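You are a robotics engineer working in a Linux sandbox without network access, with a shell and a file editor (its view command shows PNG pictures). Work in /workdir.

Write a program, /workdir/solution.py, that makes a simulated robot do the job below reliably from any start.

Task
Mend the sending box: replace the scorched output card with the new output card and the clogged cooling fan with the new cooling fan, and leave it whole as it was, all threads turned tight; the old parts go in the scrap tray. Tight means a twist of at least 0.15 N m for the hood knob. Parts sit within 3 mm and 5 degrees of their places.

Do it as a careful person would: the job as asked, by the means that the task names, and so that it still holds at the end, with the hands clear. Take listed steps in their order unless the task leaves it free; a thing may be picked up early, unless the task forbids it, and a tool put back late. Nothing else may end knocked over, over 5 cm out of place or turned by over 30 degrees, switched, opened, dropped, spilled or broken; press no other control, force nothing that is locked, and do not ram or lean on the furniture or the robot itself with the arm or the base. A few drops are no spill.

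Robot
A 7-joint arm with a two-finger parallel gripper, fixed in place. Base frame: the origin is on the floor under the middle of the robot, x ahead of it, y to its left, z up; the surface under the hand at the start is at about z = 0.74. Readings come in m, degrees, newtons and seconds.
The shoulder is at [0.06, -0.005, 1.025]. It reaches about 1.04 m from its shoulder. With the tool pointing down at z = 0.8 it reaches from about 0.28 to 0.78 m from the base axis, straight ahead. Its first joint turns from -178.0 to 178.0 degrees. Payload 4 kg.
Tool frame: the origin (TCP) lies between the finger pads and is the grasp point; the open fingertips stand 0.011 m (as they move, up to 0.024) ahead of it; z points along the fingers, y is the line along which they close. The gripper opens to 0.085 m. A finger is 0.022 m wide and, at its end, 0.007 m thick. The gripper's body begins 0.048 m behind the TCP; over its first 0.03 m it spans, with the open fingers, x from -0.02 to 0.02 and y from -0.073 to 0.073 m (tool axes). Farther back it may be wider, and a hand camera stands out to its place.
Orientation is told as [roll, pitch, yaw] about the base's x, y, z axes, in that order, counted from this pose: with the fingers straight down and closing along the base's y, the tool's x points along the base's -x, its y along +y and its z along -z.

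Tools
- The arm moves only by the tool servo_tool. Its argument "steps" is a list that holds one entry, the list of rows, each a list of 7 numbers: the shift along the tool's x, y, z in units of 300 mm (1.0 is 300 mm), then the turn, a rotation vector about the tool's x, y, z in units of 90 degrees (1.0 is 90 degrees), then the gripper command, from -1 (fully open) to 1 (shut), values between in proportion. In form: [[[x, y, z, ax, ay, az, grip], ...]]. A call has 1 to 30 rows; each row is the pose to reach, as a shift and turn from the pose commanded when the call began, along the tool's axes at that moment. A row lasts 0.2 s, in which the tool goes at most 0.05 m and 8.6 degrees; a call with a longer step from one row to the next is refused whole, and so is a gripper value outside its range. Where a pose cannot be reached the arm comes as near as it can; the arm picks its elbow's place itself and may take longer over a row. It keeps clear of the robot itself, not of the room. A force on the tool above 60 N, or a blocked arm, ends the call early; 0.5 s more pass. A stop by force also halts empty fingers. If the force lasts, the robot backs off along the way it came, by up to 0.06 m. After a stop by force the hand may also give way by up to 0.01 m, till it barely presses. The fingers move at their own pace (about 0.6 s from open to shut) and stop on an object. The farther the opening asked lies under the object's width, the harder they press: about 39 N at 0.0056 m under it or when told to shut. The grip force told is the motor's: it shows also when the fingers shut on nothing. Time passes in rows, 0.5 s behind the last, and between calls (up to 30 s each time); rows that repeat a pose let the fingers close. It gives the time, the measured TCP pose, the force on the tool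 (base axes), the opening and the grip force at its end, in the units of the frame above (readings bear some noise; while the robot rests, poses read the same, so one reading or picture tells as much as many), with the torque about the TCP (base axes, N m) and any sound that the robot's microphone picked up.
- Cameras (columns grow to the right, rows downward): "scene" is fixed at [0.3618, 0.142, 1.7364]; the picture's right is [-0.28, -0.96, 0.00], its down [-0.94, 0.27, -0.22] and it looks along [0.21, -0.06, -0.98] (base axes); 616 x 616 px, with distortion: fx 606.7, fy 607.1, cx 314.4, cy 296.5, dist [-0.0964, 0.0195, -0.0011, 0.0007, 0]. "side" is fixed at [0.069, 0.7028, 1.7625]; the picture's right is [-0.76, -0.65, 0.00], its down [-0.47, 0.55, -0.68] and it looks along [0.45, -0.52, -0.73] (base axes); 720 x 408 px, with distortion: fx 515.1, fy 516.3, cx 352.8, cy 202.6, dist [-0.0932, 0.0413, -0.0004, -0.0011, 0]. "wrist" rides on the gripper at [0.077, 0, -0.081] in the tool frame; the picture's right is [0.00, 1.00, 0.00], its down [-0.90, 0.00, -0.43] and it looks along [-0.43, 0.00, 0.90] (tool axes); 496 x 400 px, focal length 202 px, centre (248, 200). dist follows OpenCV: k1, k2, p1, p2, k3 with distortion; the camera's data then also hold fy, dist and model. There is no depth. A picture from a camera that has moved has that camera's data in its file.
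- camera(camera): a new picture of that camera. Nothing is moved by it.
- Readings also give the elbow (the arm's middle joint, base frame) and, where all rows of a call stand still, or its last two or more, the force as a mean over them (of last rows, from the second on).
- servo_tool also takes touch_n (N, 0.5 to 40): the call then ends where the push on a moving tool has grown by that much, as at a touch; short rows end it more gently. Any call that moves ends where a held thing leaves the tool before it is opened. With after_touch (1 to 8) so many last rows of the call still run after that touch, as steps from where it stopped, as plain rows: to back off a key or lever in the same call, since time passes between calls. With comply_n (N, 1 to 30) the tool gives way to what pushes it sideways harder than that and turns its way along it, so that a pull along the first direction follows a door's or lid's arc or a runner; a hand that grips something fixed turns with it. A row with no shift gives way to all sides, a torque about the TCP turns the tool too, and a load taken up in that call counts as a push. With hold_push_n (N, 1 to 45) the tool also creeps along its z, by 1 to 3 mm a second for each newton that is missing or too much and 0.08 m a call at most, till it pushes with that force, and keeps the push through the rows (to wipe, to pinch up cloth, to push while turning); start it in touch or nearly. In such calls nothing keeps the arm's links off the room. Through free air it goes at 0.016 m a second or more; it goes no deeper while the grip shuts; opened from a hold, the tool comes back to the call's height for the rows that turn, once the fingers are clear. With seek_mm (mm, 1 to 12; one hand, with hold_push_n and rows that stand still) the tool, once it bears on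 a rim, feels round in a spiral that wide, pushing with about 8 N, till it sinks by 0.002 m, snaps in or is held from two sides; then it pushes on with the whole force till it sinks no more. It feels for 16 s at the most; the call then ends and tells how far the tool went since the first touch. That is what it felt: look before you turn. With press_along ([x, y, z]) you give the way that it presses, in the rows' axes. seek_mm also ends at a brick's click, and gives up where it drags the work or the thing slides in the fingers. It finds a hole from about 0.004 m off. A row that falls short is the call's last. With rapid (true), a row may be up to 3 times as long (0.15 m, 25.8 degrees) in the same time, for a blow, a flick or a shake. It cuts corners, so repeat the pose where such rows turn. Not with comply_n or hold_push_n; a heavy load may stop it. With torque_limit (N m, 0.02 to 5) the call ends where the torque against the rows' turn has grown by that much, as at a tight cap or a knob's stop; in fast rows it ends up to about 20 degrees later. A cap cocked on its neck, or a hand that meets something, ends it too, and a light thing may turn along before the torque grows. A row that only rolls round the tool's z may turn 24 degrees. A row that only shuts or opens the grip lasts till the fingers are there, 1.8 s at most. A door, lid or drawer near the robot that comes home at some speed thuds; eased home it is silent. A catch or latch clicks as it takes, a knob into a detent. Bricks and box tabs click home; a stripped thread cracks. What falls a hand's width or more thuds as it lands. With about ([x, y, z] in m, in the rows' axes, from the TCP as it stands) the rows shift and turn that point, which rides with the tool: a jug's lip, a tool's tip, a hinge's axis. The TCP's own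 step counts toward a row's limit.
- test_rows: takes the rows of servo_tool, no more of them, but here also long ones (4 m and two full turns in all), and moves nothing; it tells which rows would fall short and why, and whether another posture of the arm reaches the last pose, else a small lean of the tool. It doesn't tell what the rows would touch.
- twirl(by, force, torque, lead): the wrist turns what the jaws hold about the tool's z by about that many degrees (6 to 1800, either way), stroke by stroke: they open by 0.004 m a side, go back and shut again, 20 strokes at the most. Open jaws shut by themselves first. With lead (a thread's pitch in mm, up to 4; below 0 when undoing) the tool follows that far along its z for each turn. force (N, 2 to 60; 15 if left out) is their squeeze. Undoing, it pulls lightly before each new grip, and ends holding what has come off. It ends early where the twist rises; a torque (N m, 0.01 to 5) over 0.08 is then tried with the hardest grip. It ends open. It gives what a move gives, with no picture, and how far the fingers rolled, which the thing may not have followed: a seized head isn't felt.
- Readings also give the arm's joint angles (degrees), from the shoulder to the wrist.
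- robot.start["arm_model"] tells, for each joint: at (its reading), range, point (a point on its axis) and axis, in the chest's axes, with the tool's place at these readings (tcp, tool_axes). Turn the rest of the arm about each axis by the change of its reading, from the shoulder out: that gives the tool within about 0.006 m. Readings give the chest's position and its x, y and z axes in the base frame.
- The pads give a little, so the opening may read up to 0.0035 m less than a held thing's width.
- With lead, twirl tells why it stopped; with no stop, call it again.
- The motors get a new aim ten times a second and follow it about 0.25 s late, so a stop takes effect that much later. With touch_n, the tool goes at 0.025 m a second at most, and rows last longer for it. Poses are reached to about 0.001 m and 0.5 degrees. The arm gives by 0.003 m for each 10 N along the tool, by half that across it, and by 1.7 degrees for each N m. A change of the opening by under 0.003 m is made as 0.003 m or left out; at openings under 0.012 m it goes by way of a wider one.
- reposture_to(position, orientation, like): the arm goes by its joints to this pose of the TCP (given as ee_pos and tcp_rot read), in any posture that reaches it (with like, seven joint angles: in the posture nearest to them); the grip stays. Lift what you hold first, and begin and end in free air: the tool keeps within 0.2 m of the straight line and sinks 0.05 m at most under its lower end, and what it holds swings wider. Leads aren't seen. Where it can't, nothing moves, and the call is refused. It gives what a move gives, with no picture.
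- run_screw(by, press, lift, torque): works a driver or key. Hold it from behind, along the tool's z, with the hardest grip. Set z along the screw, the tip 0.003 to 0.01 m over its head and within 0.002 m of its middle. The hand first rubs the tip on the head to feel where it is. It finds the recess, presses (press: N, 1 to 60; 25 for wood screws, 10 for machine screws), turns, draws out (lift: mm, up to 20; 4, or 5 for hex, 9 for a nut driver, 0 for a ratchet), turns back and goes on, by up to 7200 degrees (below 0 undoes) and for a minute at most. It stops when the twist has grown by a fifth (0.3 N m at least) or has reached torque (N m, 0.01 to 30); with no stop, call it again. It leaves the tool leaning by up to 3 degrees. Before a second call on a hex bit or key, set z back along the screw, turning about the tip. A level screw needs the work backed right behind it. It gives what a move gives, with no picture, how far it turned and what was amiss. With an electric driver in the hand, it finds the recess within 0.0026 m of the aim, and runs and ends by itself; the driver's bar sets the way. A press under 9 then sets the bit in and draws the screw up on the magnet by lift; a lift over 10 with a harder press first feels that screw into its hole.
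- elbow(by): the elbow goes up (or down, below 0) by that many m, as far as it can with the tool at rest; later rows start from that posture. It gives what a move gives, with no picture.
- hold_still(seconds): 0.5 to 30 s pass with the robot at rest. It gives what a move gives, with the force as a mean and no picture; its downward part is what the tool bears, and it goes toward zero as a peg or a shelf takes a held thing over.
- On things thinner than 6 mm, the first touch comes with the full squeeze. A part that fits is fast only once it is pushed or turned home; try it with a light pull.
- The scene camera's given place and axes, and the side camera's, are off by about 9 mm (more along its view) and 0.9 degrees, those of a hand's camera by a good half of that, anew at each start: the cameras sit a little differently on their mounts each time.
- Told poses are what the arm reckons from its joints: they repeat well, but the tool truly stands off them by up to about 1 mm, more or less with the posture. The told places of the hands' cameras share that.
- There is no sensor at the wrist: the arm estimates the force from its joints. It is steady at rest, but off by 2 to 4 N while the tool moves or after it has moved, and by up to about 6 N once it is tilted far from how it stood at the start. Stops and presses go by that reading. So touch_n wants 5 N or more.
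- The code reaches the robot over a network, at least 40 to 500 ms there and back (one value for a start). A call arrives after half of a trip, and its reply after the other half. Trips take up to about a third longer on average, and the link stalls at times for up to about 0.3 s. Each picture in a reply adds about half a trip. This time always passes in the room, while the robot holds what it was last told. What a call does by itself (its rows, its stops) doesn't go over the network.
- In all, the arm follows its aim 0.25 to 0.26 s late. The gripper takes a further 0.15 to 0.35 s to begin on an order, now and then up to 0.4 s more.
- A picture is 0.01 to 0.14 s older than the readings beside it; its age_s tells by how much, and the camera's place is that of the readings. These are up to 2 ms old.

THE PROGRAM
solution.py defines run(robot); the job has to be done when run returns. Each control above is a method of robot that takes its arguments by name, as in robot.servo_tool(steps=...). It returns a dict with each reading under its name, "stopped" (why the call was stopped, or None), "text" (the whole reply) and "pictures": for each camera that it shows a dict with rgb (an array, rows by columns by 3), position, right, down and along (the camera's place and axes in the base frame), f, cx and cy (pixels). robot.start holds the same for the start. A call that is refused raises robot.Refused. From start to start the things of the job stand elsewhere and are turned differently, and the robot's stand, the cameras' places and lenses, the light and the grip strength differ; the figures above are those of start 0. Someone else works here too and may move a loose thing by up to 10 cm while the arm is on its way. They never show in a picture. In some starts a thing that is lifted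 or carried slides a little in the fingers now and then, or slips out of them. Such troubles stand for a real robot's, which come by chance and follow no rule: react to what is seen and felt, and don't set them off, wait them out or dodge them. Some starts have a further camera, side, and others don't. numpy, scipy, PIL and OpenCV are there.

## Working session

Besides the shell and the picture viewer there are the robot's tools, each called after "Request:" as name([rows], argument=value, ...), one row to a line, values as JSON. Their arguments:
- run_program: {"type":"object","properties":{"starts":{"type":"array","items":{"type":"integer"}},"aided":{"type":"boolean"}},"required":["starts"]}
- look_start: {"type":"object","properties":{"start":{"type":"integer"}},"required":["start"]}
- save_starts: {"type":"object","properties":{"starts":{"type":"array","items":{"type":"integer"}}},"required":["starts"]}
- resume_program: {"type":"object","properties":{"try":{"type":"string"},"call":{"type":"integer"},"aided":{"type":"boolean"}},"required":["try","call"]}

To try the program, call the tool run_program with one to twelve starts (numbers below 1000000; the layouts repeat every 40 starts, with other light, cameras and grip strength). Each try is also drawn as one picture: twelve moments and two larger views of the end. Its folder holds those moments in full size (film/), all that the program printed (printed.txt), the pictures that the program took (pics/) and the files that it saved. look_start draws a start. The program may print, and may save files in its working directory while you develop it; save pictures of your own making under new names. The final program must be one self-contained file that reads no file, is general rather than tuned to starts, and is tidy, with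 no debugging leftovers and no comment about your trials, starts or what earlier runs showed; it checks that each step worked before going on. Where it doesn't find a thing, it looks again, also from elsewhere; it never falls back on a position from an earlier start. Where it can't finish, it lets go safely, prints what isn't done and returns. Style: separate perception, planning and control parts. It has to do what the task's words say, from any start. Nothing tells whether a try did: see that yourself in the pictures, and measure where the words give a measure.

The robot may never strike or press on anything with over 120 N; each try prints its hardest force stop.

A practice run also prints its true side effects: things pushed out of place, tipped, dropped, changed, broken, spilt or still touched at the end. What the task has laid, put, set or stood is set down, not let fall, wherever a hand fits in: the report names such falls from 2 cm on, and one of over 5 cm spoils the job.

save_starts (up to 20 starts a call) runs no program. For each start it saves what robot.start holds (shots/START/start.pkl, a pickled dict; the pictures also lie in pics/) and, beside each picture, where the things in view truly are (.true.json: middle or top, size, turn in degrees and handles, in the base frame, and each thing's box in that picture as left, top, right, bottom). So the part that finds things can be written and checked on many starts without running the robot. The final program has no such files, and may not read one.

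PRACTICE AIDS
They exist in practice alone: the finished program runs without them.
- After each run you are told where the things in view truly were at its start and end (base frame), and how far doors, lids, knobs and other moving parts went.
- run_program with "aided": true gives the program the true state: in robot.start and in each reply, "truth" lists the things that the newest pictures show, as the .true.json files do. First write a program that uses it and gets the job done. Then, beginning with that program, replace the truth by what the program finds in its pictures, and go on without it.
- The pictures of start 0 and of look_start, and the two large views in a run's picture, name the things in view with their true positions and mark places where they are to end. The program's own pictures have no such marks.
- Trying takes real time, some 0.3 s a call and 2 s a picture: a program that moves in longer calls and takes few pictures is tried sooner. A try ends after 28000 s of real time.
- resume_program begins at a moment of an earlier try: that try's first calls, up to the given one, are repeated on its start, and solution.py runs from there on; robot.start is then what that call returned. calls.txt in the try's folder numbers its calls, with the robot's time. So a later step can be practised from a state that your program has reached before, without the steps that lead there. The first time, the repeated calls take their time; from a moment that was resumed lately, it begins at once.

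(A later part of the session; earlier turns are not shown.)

View /workdir/tmp/a.png

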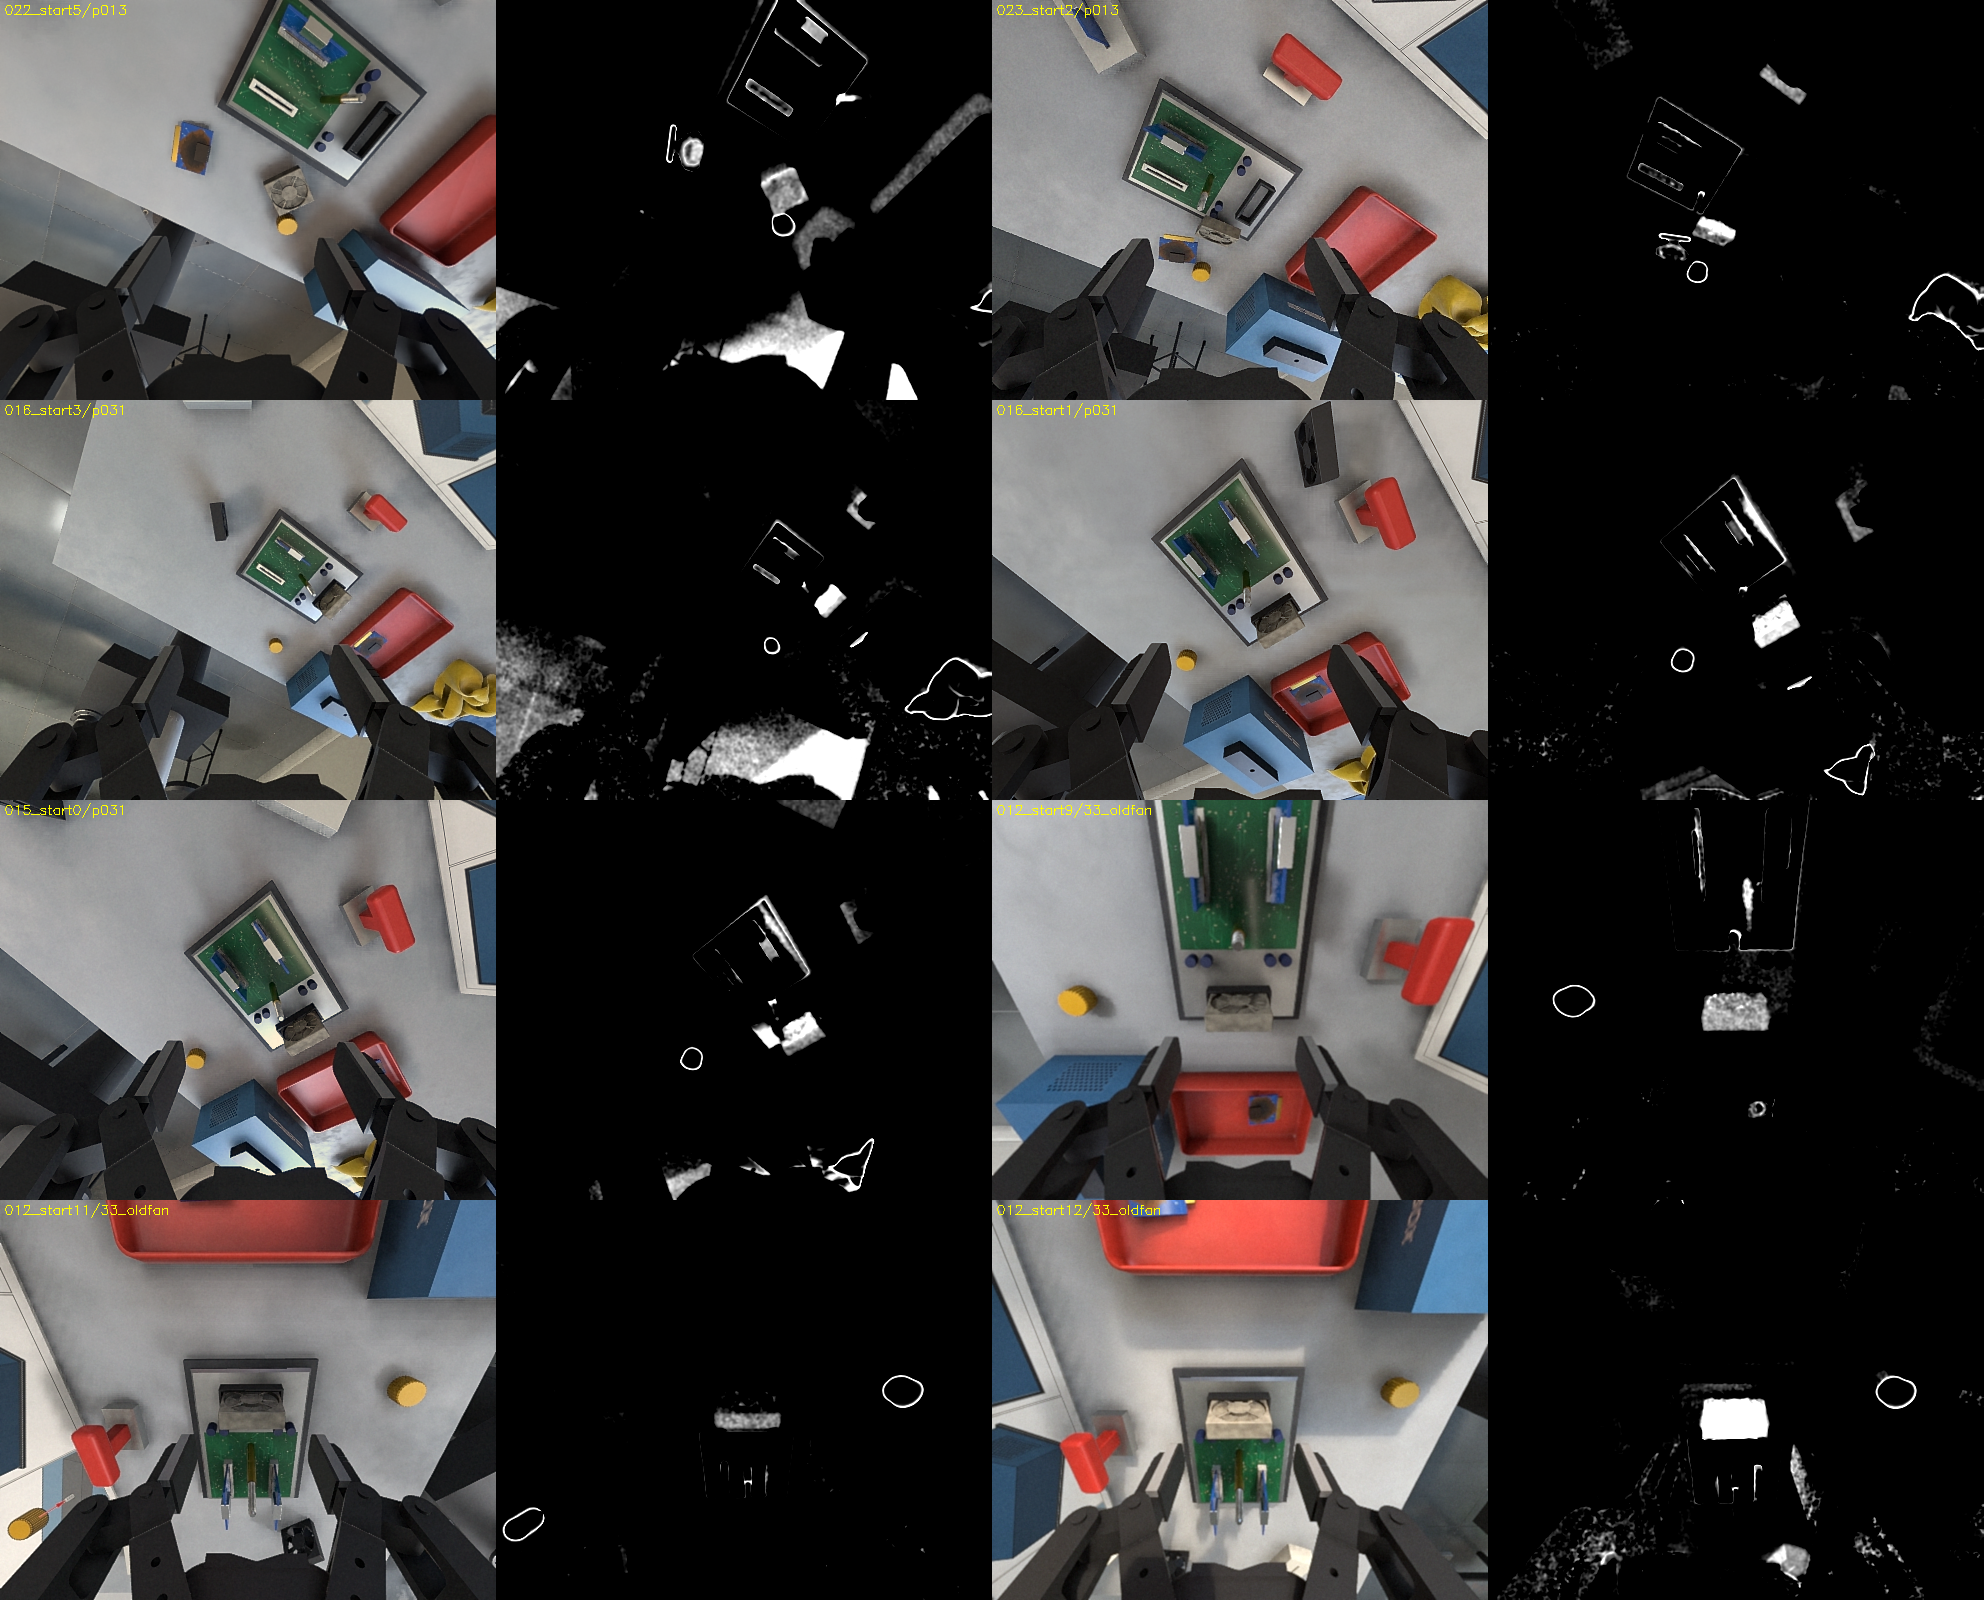

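```bash
cd /workdir && cat tmp/x_card.py | head -40; grep -n -A3 "sank\|since the first" runs/018_start5/log.txt runs/019_start5/log.txt runs/020_start2/log.txt | cut -d: -f2- | cut -c1-290 | head -30; grep -h "twirl\|rose\|still held" runs/015_start1/log.txt runs/016_start3/log.txt | cut -c1-300 | head; grep -h "fit_knob" runs/016_start3/log.txt | tail -12 | cut -c1-300
```

```text
_RESUME='/workdir/runs/016_start2/state_c74.pkl'
def _push(job,seat,limit=28):
    arm=job.arm
    for _ in range(12):
        arm.follow([arm.aim.raised(-0.003)]*2)
        if arm.heard("snap") or arm.force[2]>limit: break
    return arm.heard('snap')
def _HOOK(job):
    hand,arm,bench=job.hand,job.arm,job.bench
    seat=job.fetch(bench.new_card,job.slot)
    hand.go(_above(job,seat,(0,0),0.03)); p=arm.look(); hand.measure_box([p]); hand.look_in_hand(p)
    def up():
        arm.follow(arm.line_to(_above(job,seat,(0,0),0.0).shifted((arm.aim.p-_above(job,seat,(0,0),0.0).p)*(1,1,0)).raised(0.018),0.003)*1); arm.follow([arm.aim]*2); arm._forget_aim()
        p=arm.look(); hand.measure_box([p]); _res('     ',_truth('output card',arm.pose.p),_P(bench.box.pose))
    for off in [(0,0),(1,0),(2,0),(3,0),(-1,0),(-2,0),(-3,0),(0,.75),(0,1.5),(0,2.5),(0,-.75),(0,-1.5),(0,-2.5)]:
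        arm.move(_above(job,seat,off,0.012),0.004); a=_rel(job,seat)
        arm.feel(_above(job,seat,off,-0.002),0.001); b=_rel(job,seat)
        s=_push(job,seat,20) if b[2]<6.4 else None
        _res(off,a,b,s,_rel(job,seat),arm.force)
        up()
    for off in [(3,0),(0,2.5),(-2,-2.5),(0,0)]:
        arm.move(_above(job,seat,off,0.012),0.004)
        arm.feel(_above(job,seat,off,-0.002),0.001); a=_rel(job,seat); t=arm.reply['time_s']
        arm.follow([arm.aim]*2,hold_push_n=25,seek_mm=5,press_along=list(arm.aim.R.T@-UP)); arm._forget_aim()
        _res('seek',off,a,_rel(job,seat),arm.force,arm.reply['time_s']-t,[l for l in arm.reply['text'].split('\n') if l.startswith(('heard','stopped','the tool'))])
        up()
203:c184 t761 _job_work>_HOOK [0.6333, -0.0224, 0.7769] [0.0, 12.7, -178.1] F [0.0, -2.8, 9.3] w 0.0557 26.6 q -2.9 27.8 3.0 the tool went since the first touch: [-0.0055, 0.0003, -0.0006]
runs/019_start5/log.txt-204-c185 t765 _job_work>_HOOK>up [0.6312, -0.0204, 0.8138] [0.2, 11.7, -177.8] F [-0.5, -0.5, -0.9] w 0.0557 27.4 q -2.9 34.2 2.9 
runs/019_start5/log.txt-205-c186 t766 _job_work>_HOOK>up [0.6312, -0.0204, 0.8138] [0.2, 11.6, -177.8] F [-0.3, -0.5, -0.7] w 0.0557 27.5 q -2.9 34.3 2.9 
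runs/019_start5/log.txt-206-c187 PIC 18 _job_work>_HOOK>up
--
210:c190 t777 _job_work>_HOOK [0.6357, -0.0223, 0.7768] [0.0, 11.6, -177.5] F [-1.9, -0.7, 2.7] w 0.0557 26.8 q -3.1 30.2 3.6 the tool went since the first touch: [0.0002, -0.0017, -0.0069] | stopped in row 2: it sank and bears again, or is held from two sides
runs/019_start5/log.txt-211-c191 t781 _job_work>_HOOK>up [0.6367, -0.0225, 0.8196] [0.2, 12.1, -177.4] F [0.1, 0.1, 0.5] w 0.0557 26.8 q -3.1 34.9 3.6 
runs/019_start5/log.txt-212-c192 t782 _job_work>_HOOK>up [0.6366, -0.0225, 0.8196] [0.2, 12.1, -177.4] F [0.1, 0.1, 0.4] w 0.0557 26.8 q -3.1 34.9 3.6 
runs/019_start5/log.txt-213-c193 PIC 19 _job_work>_HOOK>up
--
217:c196 t796 _job_work>_HOOK [0.6325, -0.0233, 0.7767] [0.0, 10.4, -177.0] F [0.9, -0.6, 2.6] w 0.0557 26.9 q -3.1 31.9 4.2 the tool went since the first touch: [-0.0009, 0.0018, -0.0064] | stopped in row 2: it sank and bears again, or is held from two sides
runs/019_start5/log.txt-218-c197 t800 _job_work>_HOOK>up [0.6335, -0.0233, 0.8194] [-0.1, 12.3, -177.5] F [0.6, 0.0, 0.7] w 0.0557 26.7 q -3.4 34.2 4.1 
runs/019_start5/log.txt-219-c198 t801 _job_work>_HOOK>up [0.6334, -0.0234, 0.819] [-0.1, 12.3, -177.5] F [0.7, -0.3, 0.8] w 0.0557 26.8 q -3.4 34.2 4.1 
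runs/019_start5/log.txt-220-c199 PIC 20 _job_work>_HOOK>up
--
224:c202 t826 _job_work>_HOOK [0.6333, -0.0225, 0.7768] [0.0, 11.8, -179.6] F [-6.5, -4.4, 12.2] w 0.0557 27.2 q -1.8 29.4 2.0 the tool went since the first touch: [-0.0029, 0.0, -0.0001]
runs/019_start5/log.txt-225-c203 t830 _job_work>_HOOK>up [0.6347, -0.0187, 0.815] [0.2, 12.7, -177.7] F [-0.3, -0.5, -0.9] w 0.0557 27.2 q -2.7 32.9 3.3 
runs/019_start5/log.txt-226-c204 t832 _job_work>_HOOK>up [0.6348, -0.0188, 0.815] [0.2, 12.7, -177.7] F [-0.4, -0.6, -1.4] w 0.0557 27.1 q -2.7 32.9 3.3 
runs/019_start5/log.txt-227-c205 PIC 21 _job_work>_HOOK>up
--
125:c106 t515 _job_work>_HOOK [0.6481, 0.0243, 0.8095] [0.3, 0.5, 93.1] F [1.3, 0.7, -1.7] w 0.0081 42.6 q 20.1 59.0 -77.3 the tool went since the first touch: [0.0026, 0.0011, -0.0081] | stopped in row 2: it sank and bears again, or is held from two sides
runs/020_start2/log.txt-126-c107 t517 _job_work>_HOOK>up [0.6488, 0.0242, 0.8273] [0.3, 0.5, 93.1] F [2.7, 1.9, -1.1] w 0.0081 43.1 q 20.4 61.2 -77.7 
runs/020_start2/log.txt-127-c108 t518 _job_work>_HOOK>up [0.6487, 0.0242, 0.8269] [0.3, 0.5, 93.1] F [2.7, 2.0, -1.1] w 0.0081 42.5 q 20.4 61.1 -77.7 
runs/020_start2/log.txt-128-c109 PIC 18 _job_work>_HOOK>up
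--
132:c112 t527 _job_work>_HOOK [0.6417, 0.0231, 0.8102] [0.0, 0.6, 92.8] F [1.9, 0.6, -1.5] w 0.0081 43.1 q 20.2 57.6 -77.3 the tool went since the first touch: [-0.0003, -0.0023, -0.0069] | heard: snap | stopped in row 2: it sank and bears again, or is held from two sides
 pop
runs/020_start2/log.txt-134-c114 t530 _job_work>_HOOK>up [0.6424, 0.0233, 0.8288] [0.3, 0.4, 92.7] F [0.5, -0.7, -1.9] w 0.0081 43.1 q 20.5 60.5 -77.6 
runs/020_start2/log.txt-135-c115 PIC 19 _job_work>_HOOK>up
--
c25 t128 take_off_knob>twirl [0.6249, 0.031, 0.8573] [0.2, -0.2, 19.1] F [-0.5, -0.1, -0.3] w 0.0422 0.1 q -49.0 68.7 168.4 fingers rolled: -830.0 | strokes: 6
c26 t197 take_off_knob>twirl [0.6248, 0.0309, 0.8614] [-0.2, 0.0, 8.6] F [-0.7, -0.5, 1.3] w 0.0422 0.1 q -44.6 67.8 160.1 fingers rolled: -710.0 | strokes: 5
c27 t264 take_off_knob>twirl [0.6245, 0.031, 0.8709] [-0.3, -0.2, 8.5] F [0.4, -2.0, -1.4] w 0.0281 36.8 q -44.2 68.3 160.6 fingers rolled: -720.0 | strokes: 5 | stopped: it has come off its thread and is still held
c25 t119 take_off_knob>twirl [0.5752, -0.0191, 0.8564] [-0.6, -0.3, 20.5] F [-0.6, 0.4, 0.3] w 0.042 0.1 q -55.8 65.7 167.0 fingers rolled: -741.0 | strokes: 6
c26 t189 take_off_knob>twirl [0.5746, -0.0199, 0.8592] [0.3, -0.4, 20.3] F [0.0, 1.2, 0.2] w 0.042 0.0 q -52.4 64.1 170.2 fingers rolled: -720.0 | strokes: 5
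c27 t257 take_off_knob>twirl [0.5743, -0.0202, 0.8661] [-0.1, 0.1, 20.4] F [-0.2, 0.2, -1.2] w 0.028 39.0 q -51.3 64.9 171.2 fingers rolled: -720.0 | strokes: 5 | stopped: it has come off its thread and is still held
```

```bash
cd /workdir && for d in 016_start2 016_start5; do grep -o "^c[0-9]* \| q [-0-9.]* [-0-9.]* [-0-9.]*" runs/$d/log.txt | awk '/^c/{c=$1} /q/{printf "%s:%d/%d ",c,$2,$4}' | fold -w 4000 | awk '{for(i=1;i<=NF;i+=2)printf "%s ",$i; print ""}'; done; grep -h "fit_knob" runs/016_start5/log.txt | tail -12 | cut -c1-300; grep -h "pose_in_hand" runs/016_start[235]/log.txt | cut -c1-200
```

```text
c2:-61/95 c6:-32/-53 c10:-9/-115 c14:-42/-64 c18:-46/-14 c22:-43/-18 c24:-43/-19 c26:-40/162 c28:-39/163 c31:0/24 c33:3/13 c35:3/13 c38:14/-43 c42:22/-77 c44:21/-76 c46:22/-77 c48:22/-45 c50:22/-45 c52:7/-21 c56:-4/49 c60:9/-45 c64:-21/75 c67:-20/75 c69:-20/75 c71:11/1 c73:12/0 c75:7/-47 c79:-3/42 c82:-3/42 c84:-3/42 c86:23/-79 c90:22/-77 c92:22/-77 c94:22/-77 c96:22/-77 c98:22/-77 c100:19/-42 c104:-3/48 c108:27/-67 c111:26/-67 c113:26/-67 c115:9/23 c117:8/24 c119:14/-46 c123:34/-86 c126:33/-86 c128:33/-86 c130:-21/93 c133:-24/110 c136:-24/111 c138:-24/110 c141:19/-40 c145:1/51 c149:28/-42 c151:27/-40 c153:28/-42 c156:29/-75 c158:27/-73 c160:27/-74 c163:-7/45 c167:3/13 c169:2/13 c171:2/13 c173:-7/45 c177:2/13 c180:2/13 c182:2/13 c184:-19/83 c188:-19/82 c190:0/2 c192:0/2 c194:0/2 c196:0/2 c198:0/2 c200:1/2 
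c2:16/-112 c6:-16/33 c10:-13/64 c14:-6/6 c18:-8/-44 c22:-11/1 c24:-11/1 c26:-36/159 c28:-35/159 c31:2/24 c33:3/19 c35:3/18 c38:15/-42 c42:22/-72 c44:21/-71 c46:22/-72 c48:22/-41 c50:21/-41 c52:8/-21 c56:-2/49 c60:7/-46 c64:17/-77 c67:16/-76 c69:17/-76 c71:11/9 c73:11/8 c75:6/-48 c79:1/5 c82:1/4 c84:1/4 c86:3/5 c90:2/5 c92:2/6 c94:2/6 c96:2/6 c98:2/5 c101:11/-46 c105:-14/44 c109:15/-69 c111:15/-69 c113:15/-69 c115:-2/26 c117:-2/26 c120:-18/40 c124:-15/30 c126:-14/30 c128:-15/30 c131:-5/66 c134:-22/90 c136:-23/91 c139:9/-45 c143:-8/46 c147:17/-44 c149:16/-44 c151:17/-45 c154:17/-76 c156:16/-75 c158:17/-75 c161:-15/39 c165:2/-12 c167:1/-12 c169:2/-12 c172:-26/83 c175:-26/83 c177:-1/-3 c179:0/-5 c181:0/-5 c183:0/-5 c185:0/-5 
c174 t637 fit_knob>line_up>move [0.6761, -0.0679, 0.868] [0.1, 0.0, -89.9] F [0.4, -1.0, 2.0] w 0.0279 27.6 q -26.9 71.3 83.4 
c175 t640 fit_knob>feel [0.676, -0.0678, 0.8624] [0.0, 0.0, -89.9] F [0.0, -0.4, 3.2] w 0.0279 27.1 q -26.8 70.5 83.3 stopped in row 11: TOUCH
c176 t665 fit_knob>twirl [0.6756, -0.0597, 0.8607] [-0.9, 0.2, -179.8] F [-0.2, -0.3, 2.0] w 0.0167 28.1 q -5.2 67.7 4.0 fingers rolled: 270.0 | strokes: 2 | stopped: the grip shut on nothing
c177 t687 fit_knob>twirl [0.6825, -0.0722, 0.857] [-0.6, -0.1, 169.7] F [-1.6, -2.2, 0.7] w 0.0055 27.2 q -1.9 68.8 -3.9 fingers rolled: 190.0 | strokes: 2 | stopped: the grip shut on nothing
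c178 t766 fit_knob>twirl [0.6747, -0.0705, 0.8573] [-0.2, -0.9, 95.0] F [-0.8, -0.9, 0.7] w 0.0127 0.0 q 17.0 68.5 -69.0 fingers rolled: 776.0 | strokes: 7
c179 t809 fit_knob>twirl [0.6745, -0.0709, 0.8602] [-0.2, -0.1, 167.5] F [-0.4, 0.9, 2.5] w 0.0127 0.1 q 0.7 67.9 -5.3 fingers rolled: 102.0 | strokes: 5 | stopped: it turns too hard, or the strokes slip, at about 0.03 N m
c180 t812 fit_knob>twirl [0.6745, -0.071, 0.8602] [-0.2, -0.1, 167.5] F [-0.7, 0.9, 2.2] w 0.0 22.7 q 0.7 67.9 -5.3 fingers rolled: 0.0 | strokes: 0 | stopped: the jaws are shut, and hold nothing
c181 t814 fit_knob>twirl [0.6745, -0.071, 0.8602] [-0.2, -0.1, 167.5] F [-0.7, 1.0, 2.1] w 0.0 23.1 q 0.7 67.9 -5.3 fingers rolled: 0.0 | strokes: 0 | stopped: the jaws are shut, and hold nothing
c182 t816 fit_knob>twirl [0.6745, -0.071, 0.8602] [-0.2, -0.1, 167.5] F [-0.5, 1.0, 2.1] w 0.0 22.6 q 0.7 67.9 -5.3 fingers rolled: 0.0 | strokes: 0 | stopped: the jaws are shut, and hold nothing
c183 t819 fit_knob>twirl [0.6745, -0.071, 0.8602] [-0.2, -0.1, 167.5] F [-0.5, 0.9, 2.2] w 0.0 22.8 q 0.7 67.9 -5.3 fingers rolled: 0.0 | strokes: 0 | stopped: the jaws are shut, and hold nothing
c184 t821 fit_knob>let_go>set_opening [0.6746, -0.0709, 0.8603] [-0.2, -0.1, 167.5] F [-0.5, 1.0, 2.0] w 0.0503 0.2 q 0.7 67.9 -5.3 
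c185 t824 fit_knob>let_go [0.675, -0.0712, 0.905] [-0.2, -0.1, 167.5] F [-1.0, 0.1, 0.8] w 0.0503 0.1 q 0.8 74.0 -5.3 
    pose_in_hand KNOB [-0.6 -0.  20. ] moved [-0.59 -0.03  1.22] rot [-0.01  0.87  0.  ] supp 0.96 n 23 spread [0.31 0.41 1.36] 0.0s
    pose_in_hand NEW_CARD [-0.1 -0.  32.6] moved [-0.34 -0.01 -0.13] rot [ 0.33  0.44 -0.13] supp 0.84 n 56 spread [0.31 0.39 0.47] 0.2s
    pose_in_hand NEW_CARD [-0.1  0.  32.6] moved [-0.02  0.04 -0.01] rot [0.01 0.12 0.03] supp 0.79 n 56 spread [0.32 0.38 0.44] 0.2s
    pose_in_hand NEW_FAN [-5.7  0.  21.8] moved [0.47 0.   0.23] rot [-0.08 -0.58  0.08] supp 1.00 n 29 spread [0.73 0.62 1.25] 0.0s
    pose_in_hand NEW_FAN [-5.7  0.  21.8] moved [0. 0. 0.] rot [0. 0. 0.] supp 0.00 n 0 spread [1.  0.7 1.5] 0.1s
    pose_in_hand HOOD [-0.  -0.1 92.1] moved [ 0.   -0.06 -0.39] rot [ 0.03 -0.11  0.  ] supp 1.00 n 315 spread [0.04 0.04 0.04] 0.0s
    pose_in_hand KNOB [-1.5 -0.1 18.8] moved [-1.1  -0.09  0.15] rot [-0.01  0.36  0.  ] supp 1.00 n 22 spread [0.31 0.37 1.35] 0.0s
    pose_in_hand KNOB [-1.4 -0.1 18.7] moved [ 0.02 -0.03 -0.1 ] rot [-0.   -0.02  0.01] supp 1.00 n 22 spread [0.28 0.36 1.32] 0.0s
    pose_in_hand KNOB [-2.1 -0.  22. ] moved [-2.01 -0.02  3.2 ] rot [ 0.01  1.4  -0.  ] supp 1.00 n 19 spread [0.43 0.61 2.75] 0.1s
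    pose_in_hand KNOB [-2.  -0.4 22.8] moved [-2.18 -0.39  3.99] rot [ 0.03 -0.18 -0.  ] supp 1.00 n 21 spread [0.41 0.59 3.47] 0.1s
    pose_in_hand NEW_CARD [-2.4 -0.3 23.2] moved [-0.95 -0.26 -0.12] rot [ 0.2  -1.82 -0.15] supp 1.00 n 47 spread [0.32 0.42 0.23] 0.0s
    pose_in_hand NEW_CARD [-2.4 -0.2 23. ] moved [ 0.01  0.05 -0.13] rot [ 0.04 -0.17 -0.  ] supp 1.00 n 48 spread [0.35 0.46 0.24] 0.0s
    pose_in_hand NEW_FAN [-5.5 -0.  24.6] moved [-5.21 -0.04  2.12] rot [-0.08 30.    0.04] supp 0.85 n 40 spread [1.06 0.76 5.54] 0.1s
    pose_in_hand NEW_FAN [-0.8 -0.2 20.5] moved [ 4.73 -0.15 -4.11] rot [  0.03 -30.18   0.  ] supp 0.93 n 42 spread [0.64 1.2  2.27] 0.1s
    pose_in_hand HOOD [-0.5 -0.3 92.9] moved [-0.39 -0.3   0.28] rot [-0.02 -0.3  -0.05] supp 1.00 n 293 spread [0.05 0.04 0.04] 0.0s
    pose_in_hand KNOB [-1.2 -0.2 19. ] moved [-1.43 -0.21  0.16] rot [0.01 0.09 0.  ] supp 1.00 n 18 spread [0.34 0.43 1.42] 0.0s
    pose_in_hand KNOB [-1.4 -0.2 19.2] moved [-0.2  -0.02  0.19] rot [ 0.01 -0.1   0.  ] supp 1.00 n 18 spread [0.32 0.41 1.39] 0.0s
```

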